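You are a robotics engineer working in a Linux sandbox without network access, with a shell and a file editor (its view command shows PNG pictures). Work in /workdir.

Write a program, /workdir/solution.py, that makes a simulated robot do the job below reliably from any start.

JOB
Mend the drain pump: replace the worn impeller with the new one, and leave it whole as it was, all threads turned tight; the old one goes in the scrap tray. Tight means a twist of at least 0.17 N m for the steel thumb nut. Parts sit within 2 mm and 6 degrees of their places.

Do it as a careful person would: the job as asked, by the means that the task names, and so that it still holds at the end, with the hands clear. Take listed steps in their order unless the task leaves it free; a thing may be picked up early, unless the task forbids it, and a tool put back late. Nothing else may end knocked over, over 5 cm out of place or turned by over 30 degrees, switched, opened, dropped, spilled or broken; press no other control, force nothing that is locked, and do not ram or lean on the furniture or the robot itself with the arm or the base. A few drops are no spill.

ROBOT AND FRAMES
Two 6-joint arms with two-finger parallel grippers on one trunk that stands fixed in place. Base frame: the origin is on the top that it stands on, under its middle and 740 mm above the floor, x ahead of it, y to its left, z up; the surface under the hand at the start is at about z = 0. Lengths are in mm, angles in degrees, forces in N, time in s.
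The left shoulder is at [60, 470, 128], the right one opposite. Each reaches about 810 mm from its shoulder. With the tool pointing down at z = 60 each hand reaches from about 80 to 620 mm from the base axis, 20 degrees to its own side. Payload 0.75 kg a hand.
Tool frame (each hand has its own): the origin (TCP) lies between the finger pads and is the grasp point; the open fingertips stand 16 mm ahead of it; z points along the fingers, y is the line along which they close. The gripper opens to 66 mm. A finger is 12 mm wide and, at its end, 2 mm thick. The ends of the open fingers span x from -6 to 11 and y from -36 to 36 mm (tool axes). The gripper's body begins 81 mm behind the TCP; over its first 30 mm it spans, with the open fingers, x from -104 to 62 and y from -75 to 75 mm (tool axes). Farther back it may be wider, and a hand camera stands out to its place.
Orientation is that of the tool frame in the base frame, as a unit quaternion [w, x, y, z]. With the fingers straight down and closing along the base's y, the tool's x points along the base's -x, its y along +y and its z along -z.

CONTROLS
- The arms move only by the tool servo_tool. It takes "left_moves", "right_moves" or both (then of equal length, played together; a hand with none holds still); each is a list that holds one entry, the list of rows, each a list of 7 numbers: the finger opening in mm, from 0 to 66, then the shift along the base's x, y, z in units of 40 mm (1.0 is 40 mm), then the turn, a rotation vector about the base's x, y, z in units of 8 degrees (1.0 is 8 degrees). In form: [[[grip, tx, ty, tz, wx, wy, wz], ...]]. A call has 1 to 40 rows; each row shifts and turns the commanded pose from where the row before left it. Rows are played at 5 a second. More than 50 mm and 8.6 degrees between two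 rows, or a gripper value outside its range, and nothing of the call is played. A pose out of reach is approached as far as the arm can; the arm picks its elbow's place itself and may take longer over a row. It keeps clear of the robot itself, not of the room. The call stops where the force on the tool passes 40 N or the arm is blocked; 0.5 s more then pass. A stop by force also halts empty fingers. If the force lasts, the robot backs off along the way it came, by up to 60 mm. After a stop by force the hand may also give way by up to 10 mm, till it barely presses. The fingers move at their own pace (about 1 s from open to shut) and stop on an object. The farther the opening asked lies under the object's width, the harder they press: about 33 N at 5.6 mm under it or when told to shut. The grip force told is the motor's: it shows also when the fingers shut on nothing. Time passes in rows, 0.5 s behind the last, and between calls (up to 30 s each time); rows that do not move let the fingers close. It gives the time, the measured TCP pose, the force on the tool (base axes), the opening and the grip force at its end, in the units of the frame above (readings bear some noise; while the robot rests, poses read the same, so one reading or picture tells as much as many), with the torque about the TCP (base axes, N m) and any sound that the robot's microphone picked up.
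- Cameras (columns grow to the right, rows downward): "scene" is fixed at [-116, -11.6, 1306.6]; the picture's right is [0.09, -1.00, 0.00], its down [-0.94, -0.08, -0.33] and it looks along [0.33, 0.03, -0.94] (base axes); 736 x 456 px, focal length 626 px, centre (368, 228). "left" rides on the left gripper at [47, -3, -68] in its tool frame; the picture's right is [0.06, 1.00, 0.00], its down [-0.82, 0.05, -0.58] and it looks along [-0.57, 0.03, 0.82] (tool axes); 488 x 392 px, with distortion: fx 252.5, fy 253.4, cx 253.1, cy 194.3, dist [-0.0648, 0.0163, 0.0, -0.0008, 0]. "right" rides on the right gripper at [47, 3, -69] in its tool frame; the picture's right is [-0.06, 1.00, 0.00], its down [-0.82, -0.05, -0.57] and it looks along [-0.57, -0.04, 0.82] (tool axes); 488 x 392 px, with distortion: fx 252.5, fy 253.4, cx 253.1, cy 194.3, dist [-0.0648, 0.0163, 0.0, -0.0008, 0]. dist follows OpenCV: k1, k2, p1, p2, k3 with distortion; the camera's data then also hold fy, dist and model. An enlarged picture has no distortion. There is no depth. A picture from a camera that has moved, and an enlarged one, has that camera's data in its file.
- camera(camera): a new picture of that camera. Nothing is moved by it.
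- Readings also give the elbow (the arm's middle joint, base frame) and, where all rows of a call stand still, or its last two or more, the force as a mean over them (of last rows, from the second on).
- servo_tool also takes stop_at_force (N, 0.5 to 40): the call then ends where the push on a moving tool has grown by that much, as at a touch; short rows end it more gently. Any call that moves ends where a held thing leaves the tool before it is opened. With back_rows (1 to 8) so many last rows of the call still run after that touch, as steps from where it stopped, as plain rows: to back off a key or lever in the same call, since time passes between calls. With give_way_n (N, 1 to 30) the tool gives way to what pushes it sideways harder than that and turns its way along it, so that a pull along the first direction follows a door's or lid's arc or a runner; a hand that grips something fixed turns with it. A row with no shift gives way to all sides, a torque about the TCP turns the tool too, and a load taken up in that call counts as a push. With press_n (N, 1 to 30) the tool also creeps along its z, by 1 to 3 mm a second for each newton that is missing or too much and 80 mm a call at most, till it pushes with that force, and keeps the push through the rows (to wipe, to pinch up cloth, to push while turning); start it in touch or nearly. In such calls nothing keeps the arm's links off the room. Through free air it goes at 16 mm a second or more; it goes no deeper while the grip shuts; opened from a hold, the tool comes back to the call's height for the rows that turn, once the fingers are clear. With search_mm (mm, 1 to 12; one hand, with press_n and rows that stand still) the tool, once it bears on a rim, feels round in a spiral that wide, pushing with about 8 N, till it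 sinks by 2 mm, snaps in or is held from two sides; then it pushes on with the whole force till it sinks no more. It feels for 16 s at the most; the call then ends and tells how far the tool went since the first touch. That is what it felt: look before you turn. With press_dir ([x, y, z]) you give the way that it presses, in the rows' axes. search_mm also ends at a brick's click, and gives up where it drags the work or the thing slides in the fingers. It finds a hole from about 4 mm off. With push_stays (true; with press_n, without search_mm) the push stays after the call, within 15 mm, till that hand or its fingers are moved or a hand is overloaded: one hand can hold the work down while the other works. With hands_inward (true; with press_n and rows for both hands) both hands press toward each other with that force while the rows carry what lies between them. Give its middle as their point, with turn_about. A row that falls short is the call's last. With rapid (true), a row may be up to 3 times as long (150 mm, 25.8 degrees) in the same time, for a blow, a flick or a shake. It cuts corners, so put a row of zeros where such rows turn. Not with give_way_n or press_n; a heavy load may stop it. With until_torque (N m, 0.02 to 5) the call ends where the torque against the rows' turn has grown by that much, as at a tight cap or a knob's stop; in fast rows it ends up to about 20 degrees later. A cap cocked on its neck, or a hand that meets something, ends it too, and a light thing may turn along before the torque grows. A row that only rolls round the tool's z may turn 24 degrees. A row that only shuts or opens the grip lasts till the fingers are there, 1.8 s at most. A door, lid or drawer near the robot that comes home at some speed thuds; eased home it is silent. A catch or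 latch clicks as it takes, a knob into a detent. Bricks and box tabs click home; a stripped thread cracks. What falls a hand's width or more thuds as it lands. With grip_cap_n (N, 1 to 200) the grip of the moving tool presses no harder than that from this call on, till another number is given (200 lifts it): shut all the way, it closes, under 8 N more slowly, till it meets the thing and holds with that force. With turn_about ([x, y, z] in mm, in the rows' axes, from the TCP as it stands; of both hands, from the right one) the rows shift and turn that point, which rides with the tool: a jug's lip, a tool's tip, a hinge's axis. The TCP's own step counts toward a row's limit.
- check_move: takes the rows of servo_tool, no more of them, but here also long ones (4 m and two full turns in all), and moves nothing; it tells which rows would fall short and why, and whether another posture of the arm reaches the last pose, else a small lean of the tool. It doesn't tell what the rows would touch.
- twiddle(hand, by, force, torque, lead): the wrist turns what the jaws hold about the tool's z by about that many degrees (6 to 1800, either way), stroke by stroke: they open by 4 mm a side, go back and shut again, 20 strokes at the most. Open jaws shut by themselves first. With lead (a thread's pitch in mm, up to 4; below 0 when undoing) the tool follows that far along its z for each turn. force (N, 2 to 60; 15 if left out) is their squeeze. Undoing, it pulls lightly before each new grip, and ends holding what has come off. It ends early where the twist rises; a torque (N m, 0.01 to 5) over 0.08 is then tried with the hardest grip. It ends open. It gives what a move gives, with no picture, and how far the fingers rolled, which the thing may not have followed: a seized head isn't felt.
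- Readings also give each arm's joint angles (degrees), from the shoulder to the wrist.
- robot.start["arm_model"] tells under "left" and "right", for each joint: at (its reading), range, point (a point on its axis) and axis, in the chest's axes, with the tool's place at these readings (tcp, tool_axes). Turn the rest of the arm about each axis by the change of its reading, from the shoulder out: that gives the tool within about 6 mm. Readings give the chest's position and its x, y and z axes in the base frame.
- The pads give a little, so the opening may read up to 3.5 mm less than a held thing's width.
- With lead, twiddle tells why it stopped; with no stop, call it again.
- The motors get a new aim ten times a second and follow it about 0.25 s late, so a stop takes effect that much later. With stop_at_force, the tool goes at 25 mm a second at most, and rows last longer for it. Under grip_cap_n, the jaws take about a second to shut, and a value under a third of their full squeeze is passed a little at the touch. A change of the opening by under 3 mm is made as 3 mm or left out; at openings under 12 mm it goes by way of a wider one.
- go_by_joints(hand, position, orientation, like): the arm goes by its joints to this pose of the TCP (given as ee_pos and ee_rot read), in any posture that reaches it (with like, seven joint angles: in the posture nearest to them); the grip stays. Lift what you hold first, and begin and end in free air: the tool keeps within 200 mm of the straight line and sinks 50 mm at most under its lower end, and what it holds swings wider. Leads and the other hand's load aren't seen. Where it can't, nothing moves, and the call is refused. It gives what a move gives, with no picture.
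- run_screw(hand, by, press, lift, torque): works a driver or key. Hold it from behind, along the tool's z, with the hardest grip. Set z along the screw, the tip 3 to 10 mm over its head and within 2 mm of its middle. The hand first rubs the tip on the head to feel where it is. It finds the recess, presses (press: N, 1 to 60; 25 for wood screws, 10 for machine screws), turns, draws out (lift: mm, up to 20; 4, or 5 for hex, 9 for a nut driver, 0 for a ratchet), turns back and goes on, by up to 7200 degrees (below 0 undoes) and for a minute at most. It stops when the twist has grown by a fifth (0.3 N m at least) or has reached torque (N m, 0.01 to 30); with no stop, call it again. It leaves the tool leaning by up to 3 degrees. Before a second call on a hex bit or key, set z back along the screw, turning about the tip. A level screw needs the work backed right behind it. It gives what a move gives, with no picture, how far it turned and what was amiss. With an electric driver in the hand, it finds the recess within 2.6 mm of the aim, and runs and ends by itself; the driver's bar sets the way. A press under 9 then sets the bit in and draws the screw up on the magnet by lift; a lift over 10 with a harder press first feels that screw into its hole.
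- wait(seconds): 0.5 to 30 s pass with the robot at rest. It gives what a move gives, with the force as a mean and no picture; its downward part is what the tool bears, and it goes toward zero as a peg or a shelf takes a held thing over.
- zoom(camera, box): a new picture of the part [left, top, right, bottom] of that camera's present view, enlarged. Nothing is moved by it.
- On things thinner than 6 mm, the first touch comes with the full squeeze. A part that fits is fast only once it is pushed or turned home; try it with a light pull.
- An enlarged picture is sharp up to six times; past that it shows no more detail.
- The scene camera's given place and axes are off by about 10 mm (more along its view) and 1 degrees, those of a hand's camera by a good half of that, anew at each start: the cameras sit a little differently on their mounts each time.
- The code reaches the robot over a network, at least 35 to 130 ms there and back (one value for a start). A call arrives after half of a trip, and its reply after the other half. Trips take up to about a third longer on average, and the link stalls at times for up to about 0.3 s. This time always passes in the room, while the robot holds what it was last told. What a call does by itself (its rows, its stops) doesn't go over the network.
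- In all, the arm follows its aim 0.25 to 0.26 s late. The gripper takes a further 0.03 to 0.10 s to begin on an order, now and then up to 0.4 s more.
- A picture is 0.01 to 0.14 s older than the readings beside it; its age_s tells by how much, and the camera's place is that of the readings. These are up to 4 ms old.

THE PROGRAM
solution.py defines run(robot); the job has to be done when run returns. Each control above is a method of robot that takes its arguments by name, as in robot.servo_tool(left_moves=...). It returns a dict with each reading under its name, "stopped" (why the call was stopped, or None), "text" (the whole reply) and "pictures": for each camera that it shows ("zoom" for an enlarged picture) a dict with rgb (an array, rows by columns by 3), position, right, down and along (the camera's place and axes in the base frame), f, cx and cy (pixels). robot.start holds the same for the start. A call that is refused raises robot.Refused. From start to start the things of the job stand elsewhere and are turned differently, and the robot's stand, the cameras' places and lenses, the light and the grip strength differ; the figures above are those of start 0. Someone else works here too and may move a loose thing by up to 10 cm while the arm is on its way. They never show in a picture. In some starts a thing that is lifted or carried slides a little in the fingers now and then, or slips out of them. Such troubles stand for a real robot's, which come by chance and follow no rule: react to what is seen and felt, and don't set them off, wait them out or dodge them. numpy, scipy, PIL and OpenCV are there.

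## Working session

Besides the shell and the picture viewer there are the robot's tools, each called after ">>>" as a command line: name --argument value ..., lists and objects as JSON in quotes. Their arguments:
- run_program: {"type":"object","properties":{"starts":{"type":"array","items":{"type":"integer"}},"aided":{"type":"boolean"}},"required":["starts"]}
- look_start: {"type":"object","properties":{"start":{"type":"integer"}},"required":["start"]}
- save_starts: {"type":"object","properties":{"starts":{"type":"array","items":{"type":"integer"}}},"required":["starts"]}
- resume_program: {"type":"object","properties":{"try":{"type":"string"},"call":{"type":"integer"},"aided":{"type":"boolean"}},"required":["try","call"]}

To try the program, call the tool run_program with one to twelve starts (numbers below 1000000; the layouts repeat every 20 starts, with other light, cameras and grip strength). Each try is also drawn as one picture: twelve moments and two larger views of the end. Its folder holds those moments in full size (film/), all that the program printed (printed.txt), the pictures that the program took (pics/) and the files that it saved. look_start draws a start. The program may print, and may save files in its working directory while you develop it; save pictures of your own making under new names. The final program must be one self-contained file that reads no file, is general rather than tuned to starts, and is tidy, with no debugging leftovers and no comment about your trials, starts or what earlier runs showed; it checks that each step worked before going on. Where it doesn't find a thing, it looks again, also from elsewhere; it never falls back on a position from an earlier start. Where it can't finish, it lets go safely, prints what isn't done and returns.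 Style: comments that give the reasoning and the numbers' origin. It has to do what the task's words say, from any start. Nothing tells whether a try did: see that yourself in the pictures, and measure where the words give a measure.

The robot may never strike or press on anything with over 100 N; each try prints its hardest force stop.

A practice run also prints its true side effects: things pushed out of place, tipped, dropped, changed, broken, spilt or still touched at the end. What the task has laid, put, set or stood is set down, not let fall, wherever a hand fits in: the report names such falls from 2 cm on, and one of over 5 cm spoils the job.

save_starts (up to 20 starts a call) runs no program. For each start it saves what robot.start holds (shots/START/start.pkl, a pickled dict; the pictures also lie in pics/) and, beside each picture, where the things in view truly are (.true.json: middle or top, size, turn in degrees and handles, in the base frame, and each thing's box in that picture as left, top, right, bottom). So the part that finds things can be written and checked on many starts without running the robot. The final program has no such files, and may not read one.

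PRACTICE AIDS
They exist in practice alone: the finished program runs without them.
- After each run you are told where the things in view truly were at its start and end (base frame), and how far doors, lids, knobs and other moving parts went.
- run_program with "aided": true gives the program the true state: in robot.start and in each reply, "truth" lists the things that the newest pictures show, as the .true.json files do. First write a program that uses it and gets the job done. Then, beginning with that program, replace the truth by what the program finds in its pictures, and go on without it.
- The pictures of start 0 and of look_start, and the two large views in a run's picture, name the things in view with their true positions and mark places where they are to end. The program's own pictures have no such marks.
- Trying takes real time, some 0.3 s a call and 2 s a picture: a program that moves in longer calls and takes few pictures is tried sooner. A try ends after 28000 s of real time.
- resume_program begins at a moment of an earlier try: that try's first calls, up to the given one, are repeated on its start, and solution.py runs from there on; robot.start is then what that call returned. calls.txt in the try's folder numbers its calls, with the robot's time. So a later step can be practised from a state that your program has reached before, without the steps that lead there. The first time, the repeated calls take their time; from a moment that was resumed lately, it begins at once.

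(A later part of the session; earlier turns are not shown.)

>>> run_program --starts '[241,243,246,247,249,250,252,253,255,258]' --aided false

```text
start 241: the program ran to its end; ended at 941 s after 692 calls; force stops 0; side effects: none; picture: runs/051_start241/film.png
truly, at the start (base frame, mm): pump motor middle [185.0, -85.0, 56.0], turned -98.0 degrees; new impeller middle [310.0, 265.0, 18.0], turned -90.0 degrees; lint strainer middle [182.0, -84.0, 95.0], turned -98.0 degrees; pump cover middle [182.0, -84.0, 113.0], turned -98.0 degrees; steel thumb nut middle [190.0, -25.0, 103.0], turned -98.0 degrees; steel thumb nut middle [174.0, -144.0, 103.0], turned -98.0 degrees; scrap tray top [298.0, -265.0, 4.0], turned -94.0 degrees; pump parts tray middle [300.0, 325.0, 8.0], turned -90.0 degrees; scrap tray middle [298.0, -265.0, 18.0], turned -94.0 degrees; pump leaflet middle [530.0, -115.0, 133.0], turned -84.0 degrees
truly, at the end (base frame, mm): pump motor middle [183.0, -88.0, 56.0], turned -100.0 degrees; new impeller middle [180.0, -87.0, 82.0], turned -144.0 degrees; lint strainer middle [180.0, -88.0, 95.0], turned -98.0 degrees; pump cover middle [179.0, -89.0, 113.0], turned -100.0 degrees; steel thumb nut middle [190.0, -29.0, 103.0], turned -2.0 degrees; steel thumb nut middle [170.0, -147.0, 103.0], turned -9.0 degrees; worn impeller middle [299.0, -264.0, 18.0], turned -134.0 degrees; scrap tray top [298.0, -265.0, 4.0], turned -94.0 degrees; pump parts tray middle [300.0, 325.0, 8.0], turned -90.0 degrees; scrap tray middle [298.0, -265.0, 18.0], turned -94.0 degrees; pump leaflet middle [530.0, -115.0, 133.0], turned -84.0 degrees
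A thumb nut is tightened to 0.36 N m.
A thumb nut is tightened to 0.33 N m.
The pump is mended.

start 243: the program ran to its end; ended at 865 s after 648 calls; force stops 0; side effects: none; picture: runs/051_start243/film.png
truly, at the start (base frame, mm): pump motor middle [328.0, 104.0, 56.0], turned -115.0 degrees; new impeller middle [329.0, 341.0, 18.0], turned -94.0 degrees; lint strainer middle [324.0, 105.0, 95.0], turned -115.0 degrees; pump cover middle [324.0, 105.0, 113.0], turned -115.0 degrees; steel thumb nut middle [350.0, 160.0, 103.0], turned -115.0 degrees; steel thumb nut middle [299.0, 51.0, 103.0], turned -115.0 degrees; pump parts tray middle [324.0, 401.0, 8.0], turned -94.0 degrees; pump leaflet middle [606.0, 120.0, 133.0], turned -95.0 degrees; scrap tray middle [406.0, -217.0, 18.0], turned -109.0 degrees
truly, at the end (base frame, mm): pump motor middle [321.0, 107.0, 56.0], turned -116.0 degrees; new impeller middle [318.0, 109.0, 82.0], turned -128.0 degrees; lint strainer middle [318.0, 109.0, 95.0], turned -115.0 degrees; pump cover middle [319.0, 110.0, 113.0], turned -115.0 degrees; steel thumb nut middle [344.0, 163.0, 103.0], turned -14.0 degrees; steel thumb nut middle [292.0, 55.0, 103.0], turned -18.0 degrees; worn impeller middle [407.0, -219.0, 18.0], turned -171.0 degrees; scrap tray top [406.0, -217.0, 4.0], turned -109.0 degrees; pump parts tray middle [324.0, 401.0, 8.0], turned -94.0 degrees; scrap tray middle [406.0, -217.0, 18.0], turned -109.0 degrees
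A thumb nut is tightened to 0.29 N m.
A thumb nut is tightened to 0.31 N m.
The pump is mended.

start 246: the program ran to its end; ended at 909 s after 642 calls; force stops 0; side effects: none; picture: runs/051_start246/film.png
truly, at the start (base frame, mm): pump motor middle [322.0, 83.0, 56.0], turned -99.0 degrees; new impeller middle [366.0, 278.0, 18.0], turned -88.0 degrees; lint strainer middle [319.0, 84.0, 95.0], turned -99.0 degrees; pump cover middle [319.0, 84.0, 113.0], turned -99.0 degrees; steel thumb nut middle [328.0, 143.0, 103.0], turned -99.0 degrees; steel thumb nut middle [309.0, 25.0, 103.0], turned -99.0 degrees; scrap tray top [321.0, -227.0, 4.0], turned -63.0 degrees; scrap tray middle [321.0, -227.0, 18.0], turned -63.0 degrees; pump leaflet middle [595.0, -46.0, 133.0], turned -96.0 degrees; pump parts tray middle [354.0, 338.0, 8.0], turned -88.0 degrees
truly, at the end (base frame, mm): pump motor middle [318.0, 86.0, 56.0], turned -100.0 degrees; new impeller middle [314.0, 87.0, 82.0], turned -112.0 degrees; lint strainer middle [314.0, 87.0, 95.0], turned -99.0 degrees; pump cover middle [314.0, 87.0, 113.0], turned -100.0 degrees; steel thumb nut middle [324.0, 146.0, 103.0], turned -9.0 degrees; steel thumb nut middle [304.0, 27.0, 103.0], turned -164.0 degrees; worn impeller middle [319.0, -233.0, 18.0], turned 179.0 degrees; scrap tray top [321.0, -227.0, 4.0], turned -63.0 degrees; pump parts tray middle [354.0, 338.0, 8.0], turned -88.0 degrees; scrap tray middle [321.0, -227.0, 18.0], turned -63.0 degrees
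A thumb nut is tightened to 0.30 N m.
A thumb nut is tightened to 0.33 N m.
The pump is mended.

start 247: the program ran to its end; ended at 889 s after 680 calls; force stops 0; side effects: none; picture: runs/051_start247/film.png
truly, at the start (base frame, mm): pump motor middle [379.0, -62.0, 56.0], turned -45.0 degrees; new impeller middle [348.0, 277.0, 18.0], turned -98.0 degrees; lint strainer middle [376.0, -65.0, 95.0], turned -45.0 degrees; pump cover middle [376.0, -65.0, 113.0], turned -45.0 degrees; steel thumb nut middle [334.0, -23.0, 103.0], turned -45.0 degrees; steel thumb nut middle [419.0, -107.0, 103.0], turned -45.0 degrees; scrap tray top [417.0, -266.0, 4.0], turned -100.0 degrees; scrap tray middle [417.0, -266.0, 18.0], turned -100.0 degrees; pump leaflet middle [627.0, 4.0, 133.0], turned -90.0 degrees; pump parts tray middle [346.0, 337.0, 8.0], turned -98.0 degrees
truly, at the end (base frame, mm): pump motor middle [378.0, -65.0, 56.0], turned -43.0 degrees; new impeller middle [375.0, -67.0, 82.0], turned -160.0 degrees; lint strainer middle [375.0, -68.0, 95.0], turned -49.0 degrees; pump cover middle [376.0, -68.0, 113.0], turned -43.0 degrees; steel thumb nut middle [332.0, -26.0, 103.0], turned 52.0 degrees; steel thumb nut middle [419.0, -108.0, 103.0], turned -1.0 degrees; worn impeller middle [414.0, -264.0, 18.0], turned -71.0 degrees; scrap tray top [417.0, -266.0, 4.0], turned -100.0 degrees; pump parts tray middle [346.0, 337.0, 8.0], turned -98.0 degrees; scrap tray middle [417.0, -266.0, 18.0], turned -100.0 degrees
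A thumb nut is tightened to 0.31 N m.
A thumb nut is tightened to 0.33 N m.
The pump is mended.

start 249: the program ran to its end; ended at 898 s after 657 calls; force stops 0; side effects: none; picture: runs/051_start249/film.png
truly, at the start (base frame, mm): pump motor middle [312.0, 50.0, 56.0], turned -109.0 degrees; new impeller middle [307.0, 282.0, 18.0], turned -90.0 degrees; lint strainer middle [308.0, 51.0, 95.0], turned -109.0 degrees; pump cover middle [308.0, 51.0, 113.0], turned -109.0 degrees; steel thumb nut middle [328.0, 108.0, 103.0], turned -109.0 degrees; steel thumb nut middle [289.0, -6.0, 103.0], turned -109.0 degrees; scrap tray top [262.0, -210.0, 4.0], turned -99.0 degrees; scrap tray middle [262.0, -210.0, 18.0], turned -99.0 degrees; pump parts tray middle [297.0, 342.0, 8.0], turned -90.0 degrees; pump leaflet middle [558.0, -10.0, 133.0], turned -86.0 degrees
truly, at the end (base frame, mm): pump motor middle [301.0, 47.0, 56.0], turned -115.0 degrees; new impeller middle [298.0, 49.0, 82.0], turned -135.0 degrees; lint strainer middle [298.0, 49.0, 95.0], turned -117.0 degrees; pump cover middle [297.0, 50.0, 113.0], turned -115.0 degrees; steel thumb nut middle [323.0, 103.0, 103.0], turned -8.0 degrees; steel thumb nut middle [273.0, -6.0, 103.0], turned -60.0 degrees; worn impeller middle [263.0, -206.0, 18.0], turned 175.0 degrees; scrap tray top [262.0, -210.0, 4.0], turned -99.0 degrees; pump parts tray middle [297.0, 342.0, 8.0], turned -90.0 degrees; scrap tray middle [262.0, -210.0, 18.0], turned -99.0 degrees
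Looking again, as the new impeller is not where it was.
A thumb nut is tightened to 0.34 N m.
A thumb nut is tightened to 0.36 N m.
The pump is mended.

start 250: the program ran to its end; ended at 892 s after 665 calls; force stops 0; side effects: none; picture: runs/051_start250/film.png
truly, at the start (base frame, mm): pump motor middle [284.0, -49.0, 56.0], turned -131.0 degrees; new impeller middle [345.0, 240.0, 18.0], turned -100.0 degrees; lint strainer middle [282.0, -47.0, 95.0], turned -131.0 degrees; pump cover middle [282.0, -47.0, 113.0], turned -131.0 degrees; steel thumb nut middle [321.0, -2.0, 103.0], turned -131.0 degrees; steel thumb nut middle [242.0, -92.0, 103.0], turned -131.0 degrees; scrap tray top [357.0, -347.0, 4.0], turned -88.0 degrees; pump leaflet middle [546.0, -95.0, 133.0], turned -90.0 degrees; scrap tray middle [357.0, -347.0, 18.0], turned -88.0 degrees; pump parts tray middle [346.0, 301.0, 8.0], turned -100.0 degrees
truly, at the end (base frame, mm): pump motor middle [285.0, -50.0, 56.0], turned -131.0 degrees; new impeller middle [282.0, -48.0, 82.0], turned -153.0 degrees; lint strainer middle [282.0, -48.0, 95.0], turned -132.0 degrees; pump cover middle [281.0, -48.0, 113.0], turned -132.0 degrees; steel thumb nut middle [322.0, -3.0, 103.0], turned -47.0 degrees; steel thumb nut middle [242.0, -93.0, 103.0], turned -37.0 degrees; worn impeller middle [353.0, -346.0, 18.0], turned -170.0 degrees; scrap tray top [357.0, -347.0, 4.0], turned -88.0 degrees; scrap tray middle [357.0, -347.0, 18.0], turned -88.0 degrees; pump parts tray middle [346.0, 301.0, 8.0], turned -100.0 degrees
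A thumb nut is tightened to 0.29 N m.
A thumb nut is tightened to 0.33 N m.
The pump is mended.

start 252: the program ran to its end; ended at 971 s after 697 calls; force stops 0; side effects: none; picture: runs/051_start252/film.png
truly, at the start (base frame, mm): pump motor middle [244.0, 44.0, 56.0], turned -156.0 degrees; new impeller middle [347.0, 300.0, 18.0], turned -89.0 degrees; lint strainer middle [243.0, 47.0, 95.0], turned -156.0 degrees; pump cover middle [243.0, 47.0, 113.0], turned -156.0 degrees; steel thumb nut middle [298.0, 71.0, 103.0], turned -156.0 degrees; steel thumb nut middle [188.0, 23.0, 103.0], turned -156.0 degrees; scrap tray top [330.0, -272.0, 4.0], turned -89.0 degrees; scrap tray middle [330.0, -272.0, 18.0], turned -89.0 degrees; pump leaflet middle [562.0, -23.0, 133.0], turned -104.0 degrees; pump parts tray middle [336.0, 360.0, 8.0], turned -89.0 degrees
truly, at the end (base frame, mm): pump motor middle [239.0, 47.0, 56.0], turned -160.0 degrees; new impeller middle [238.0, 51.0, 82.0], turned -127.0 degrees; pump cover middle [237.0, 50.0, 113.0], turned -161.0 degrees; steel thumb nut middle [294.0, 71.0, 103.0], turned 33.0 degrees; steel thumb nut middle [181.0, 30.0, 103.0], turned 63.0 degrees; worn impeller middle [328.0, -276.0, 18.0], turned -154.0 degrees; scrap tray top [330.0, -272.0, 4.0], turned -89.0 degrees; pump parts tray middle [336.0, 360.0, 8.0], turned -89.0 degrees; scrap tray middle [330.0, -272.0, 18.0], turned -89.0 degrees
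A thumb nut is tightened to 0.34 N m.
A thumb nut is tightened to 0.35 N m.
The pump is mended.

start 253: the program ran to its end; ended at 956 s after 714 calls; force stops 0; side effects: none; picture: runs/051_start253/film.png
truly, at the start (base frame, mm): pump motor middle [224.0, -141.0, 56.0], turned -61.0 degrees; new impeller middle [307.0, 217.0, 18.0], turned -90.0 degrees; pump cover middle [221.0, -143.0, 113.0], turned -61.0 degrees; steel thumb nut middle [192.0, -90.0, 103.0], turned -61.0 degrees; steel thumb nut middle [249.0, -195.0, 103.0], turned -61.0 degrees; scrap tray top [272.0, -342.0, 4.0], turned -88.0 degrees; scrap tray middle [272.0, -342.0, 18.0], turned -88.0 degrees; pump parts tray middle [297.0, 277.0, 8.0], turned -90.0 degrees; pump leaflet middle [509.0, -129.0, 133.0], turned -75.0 degrees
truly, at the end (base frame, mm): pump motor middle [212.0, -149.0, 56.0], turned -62.0 degrees; pump cover middle [208.0, -150.0, 113.0], turned -62.0 degrees; steel thumb nut middle [181.0, -97.0, 103.0], turned 34.0 degrees; steel thumb nut middle [237.0, -203.0, 103.0], turned 38.0 degrees; worn impeller middle [271.0, -345.0, 18.0], turned -93.0 degrees; scrap tray top [272.0, -342.0, 4.0], turned -88.0 degrees; scrap tray middle [272.0, -342.0, 18.0], turned -88.0 degrees; pump parts tray middle [297.0, 277.0, 8.0], turned -90.0 degrees; pump leaflet middle [509.0, -129.0, 133.0], turned -75.0 degrees
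Looking again, as the strainer is not where it was.
A thumb nut is tightened to 0.28 N m.
A thumb nut is tightened to 0.36 N m.
The pump is mended.

start 255: the program ran to its end; ended at 876 s after 627 calls; force stops 0; side effects: none; picture: runs/051_start255/film.png
truly, at the start (base frame, mm): pump motor middle [402.0, -40.0, 56.0], turned -118.0 degrees; new impeller middle [308.0, 298.0, 18.0], turned -98.0 degrees; lint strainer middle [399.0, -38.0, 95.0], turned -118.0 degrees; pump cover middle [399.0, -38.0, 113.0], turned -118.0 degrees; steel thumb nut middle [427.0, 15.0, 103.0], turned -118.0 degrees; steel thumb nut middle [371.0, -91.0, 103.0], turned -118.0 degrees; scrap tray top [367.0, -261.0, 4.0], turned -59.0 degrees; pump leaflet middle [608.0, 30.0, 133.0], turned -89.0 degrees; scrap tray middle [367.0, -261.0, 18.0], turned -59.0 degrees; pump parts tray middle [307.0, 359.0, 8.0], turned -98.0 degrees
truly, at the end (base frame, mm): pump motor middle [400.0, -43.0, 56.0], turned -120.0 degrees; new impeller middle [397.0, -41.0, 82.0], turned -161.0 degrees; lint strainer middle [397.0, -41.0, 95.0], turned -119.0 degrees; pump cover middle [397.0, -40.0, 113.0], turned -120.0 degrees; steel thumb nut middle [427.0, 11.0, 103.0], turned -3.0 degrees; steel thumb nut middle [367.0, -93.0, 103.0], turned -45.0 degrees; worn impeller middle [368.0, -262.0, 18.0], turned -134.0 degrees; scrap tray top [367.0, -261.0, 4.0], turned -59.0 degrees; pump parts tray middle [307.0, 359.0, 8.0], turned -98.0 degrees; scrap tray middle [367.0, -261.0, 18.0], turned -59.0 degrees
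A thumb nut is tightened to 0.29 N m.
A thumb nut is tightened to 0.33 N m.
The pump is mended.

start 258: the program ran to its end; ended at 939 s after 693 calls; force stops 0; side effects: none; picture: runs/051_start258/film.png
truly, at the start (base frame, mm): pump motor middle [291.0, 72.0, 56.0], turned -42.0 degrees; new impeller middle [355.0, 287.0, 18.0], turned -96.0 degrees; lint strainer middle [288.0, 70.0, 95.0], turned -42.0 degrees; pump cover middle [288.0, 70.0, 113.0], turned -42.0 degrees; steel thumb nut middle [244.0, 109.0, 103.0], turned -42.0 degrees; steel thumb nut middle [333.0, 30.0, 103.0], turned -42.0 degrees; scrap tray top [407.0, -210.0, 4.0], turned -89.0 degrees; scrap tray middle [407.0, -210.0, 18.0], turned -89.0 degrees; pump parts tray middle [352.0, 348.0, 8.0], turned -96.0 degrees; pump leaflet middle [609.0, 15.0, 133.0], turned -90.0 degrees
truly, at the end (base frame, mm): pump motor middle [291.0, 77.0, 56.0], turned -40.0 degrees; lint strainer middle [288.0, 74.0, 95.0], turned 5.0 degrees; pump cover middle [288.0, 75.0, 113.0], turned -41.0 degrees; steel thumb nut middle [243.0, 113.0, 103.0], turned 82.0 degrees; steel thumb nut middle [334.0, 35.0, 103.0], turned 176.0 degrees; worn impeller middle [406.0, -212.0, 18.0], turned -45.0 degrees; scrap tray top [407.0, -210.0, 4.0], turned -89.0 degrees; pump parts tray middle [352.0, 348.0, 8.0], turned -96.0 degrees; scrap tray middle [407.0, -210.0, 18.0], turned -89.0 degrees
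Looking again, as the thumb nut has left the fingers.
A thumb nut is tightened to 0.31 N m.
Looking again, as the thumb nut does not come off.
A thumb nut is tightened to 0.30 N m.
The pump is mended.
```

```bash
cd /workdir && md5sum solution.py old/final3.py && wc -l solution.py && ls runs | tail -15 && ls runs/051_start253 runs/051_start258
```

```text
fb6aa0a0fbf1ab2f05db07a0ea016b14  solution.py
fb6aa0a0fbf1ab2f05db07a0ea016b14  old/final3.py
1960 solution.py
049_start212
050_start201
050_start212
050_start213
050_start214
051_start241
051_start243
051_start246
051_start247
051_start249
051_start250
051_start252
051_start253
051_start255
051_start258
runs/051_start253:
calls.txt
film
film.png
pics
printed.txt
solution.py

runs/051_start258:
calls.txt
film
film.png
pics
printed.txt
solution.py
```

View /workdir/runs/051_start253/film.png

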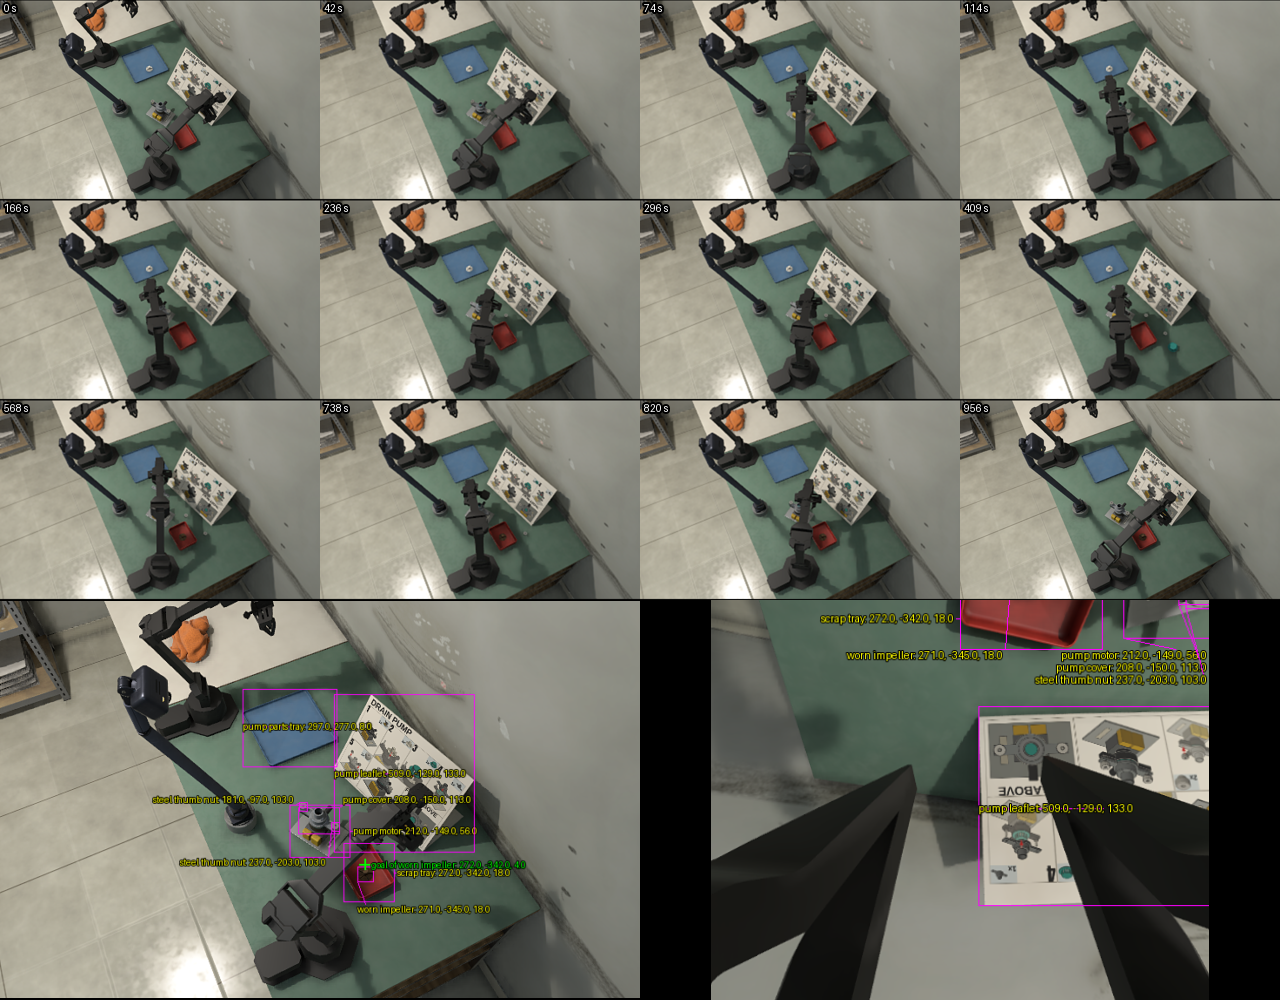

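View /workdir/runs/051_start258/film.png

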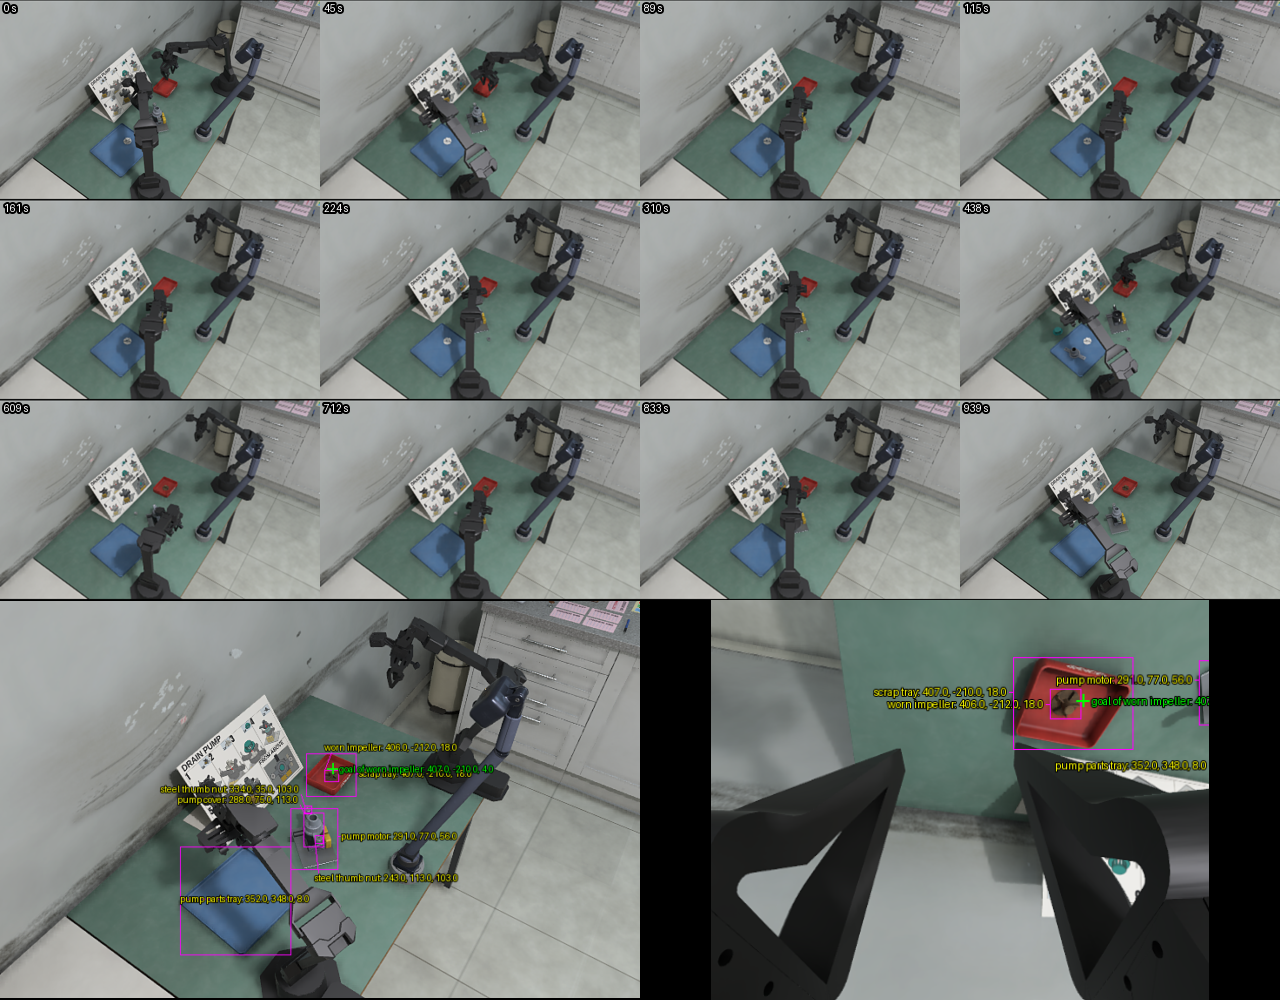

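```bash
cd /workdir && for s in 241 243 246 247 249 250 252 253 255 258; do echo "=== $s $(md5sum < runs/051_start$s/solution.py)"; cat runs/051_start$s/printed.txt | cut -c1-220 | tail -30; done
```

```text
=== 241 fb6aa0a0fbf1ab2f05db07a0ea016b14  -
A thumb nut is tightened to 0.36 N m.
A thumb nut is tightened to 0.33 N m.
The pump is mended.
=== 243 fb6aa0a0fbf1ab2f05db07a0ea016b14  -
A thumb nut is tightened to 0.29 N m.
A thumb nut is tightened to 0.31 N m.
The pump is mended.
=== 246 fb6aa0a0fbf1ab2f05db07a0ea016b14  -
A thumb nut is tightened to 0.30 N m.
A thumb nut is tightened to 0.33 N m.
The pump is mended.
=== 247 fb6aa0a0fbf1ab2f05db07a0ea016b14  -
A thumb nut is tightened to 0.31 N m.
A thumb nut is tightened to 0.33 N m.
The pump is mended.
=== 249 fb6aa0a0fbf1ab2f05db07a0ea016b14  -
Looking again, as the new impeller is not where it was.
A thumb nut is tightened to 0.34 N m.
A thumb nut is tightened to 0.36 N m.
The pump is mended.
=== 250 fb6aa0a0fbf1ab2f05db07a0ea016b14  -
A thumb nut is tightened to 0.29 N m.
A thumb nut is tightened to 0.33 N m.
The pump is mended.
=== 252 fb6aa0a0fbf1ab2f05db07a0ea016b14  -
A thumb nut is tightened to 0.34 N m.
A thumb nut is tightened to 0.35 N m.
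The pump is mended.
=== 253 fb6aa0a0fbf1ab2f05db07a0ea016b14  -
Looking again, as the strainer is not where it was.
A thumb nut is tightened to 0.28 N m.
A thumb nut is tightened to 0.36 N m.
The pump is mended.
=== 255 fb6aa0a0fbf1ab2f05db07a0ea016b14  -
A thumb nut is tightened to 0.29 N m.
A thumb nut is tightened to 0.33 N m.
The pump is mended.
=== 258 fb6aa0a0fbf1ab2f05db07a0ea016b14  -
Looking again, as the thumb nut has left the fingers.
A thumb nut is tightened to 0.31 N m.
Looking again, as the thumb nut does not come off.
A thumb nut is tightened to 0.30 N m.
The pump is mended.
```

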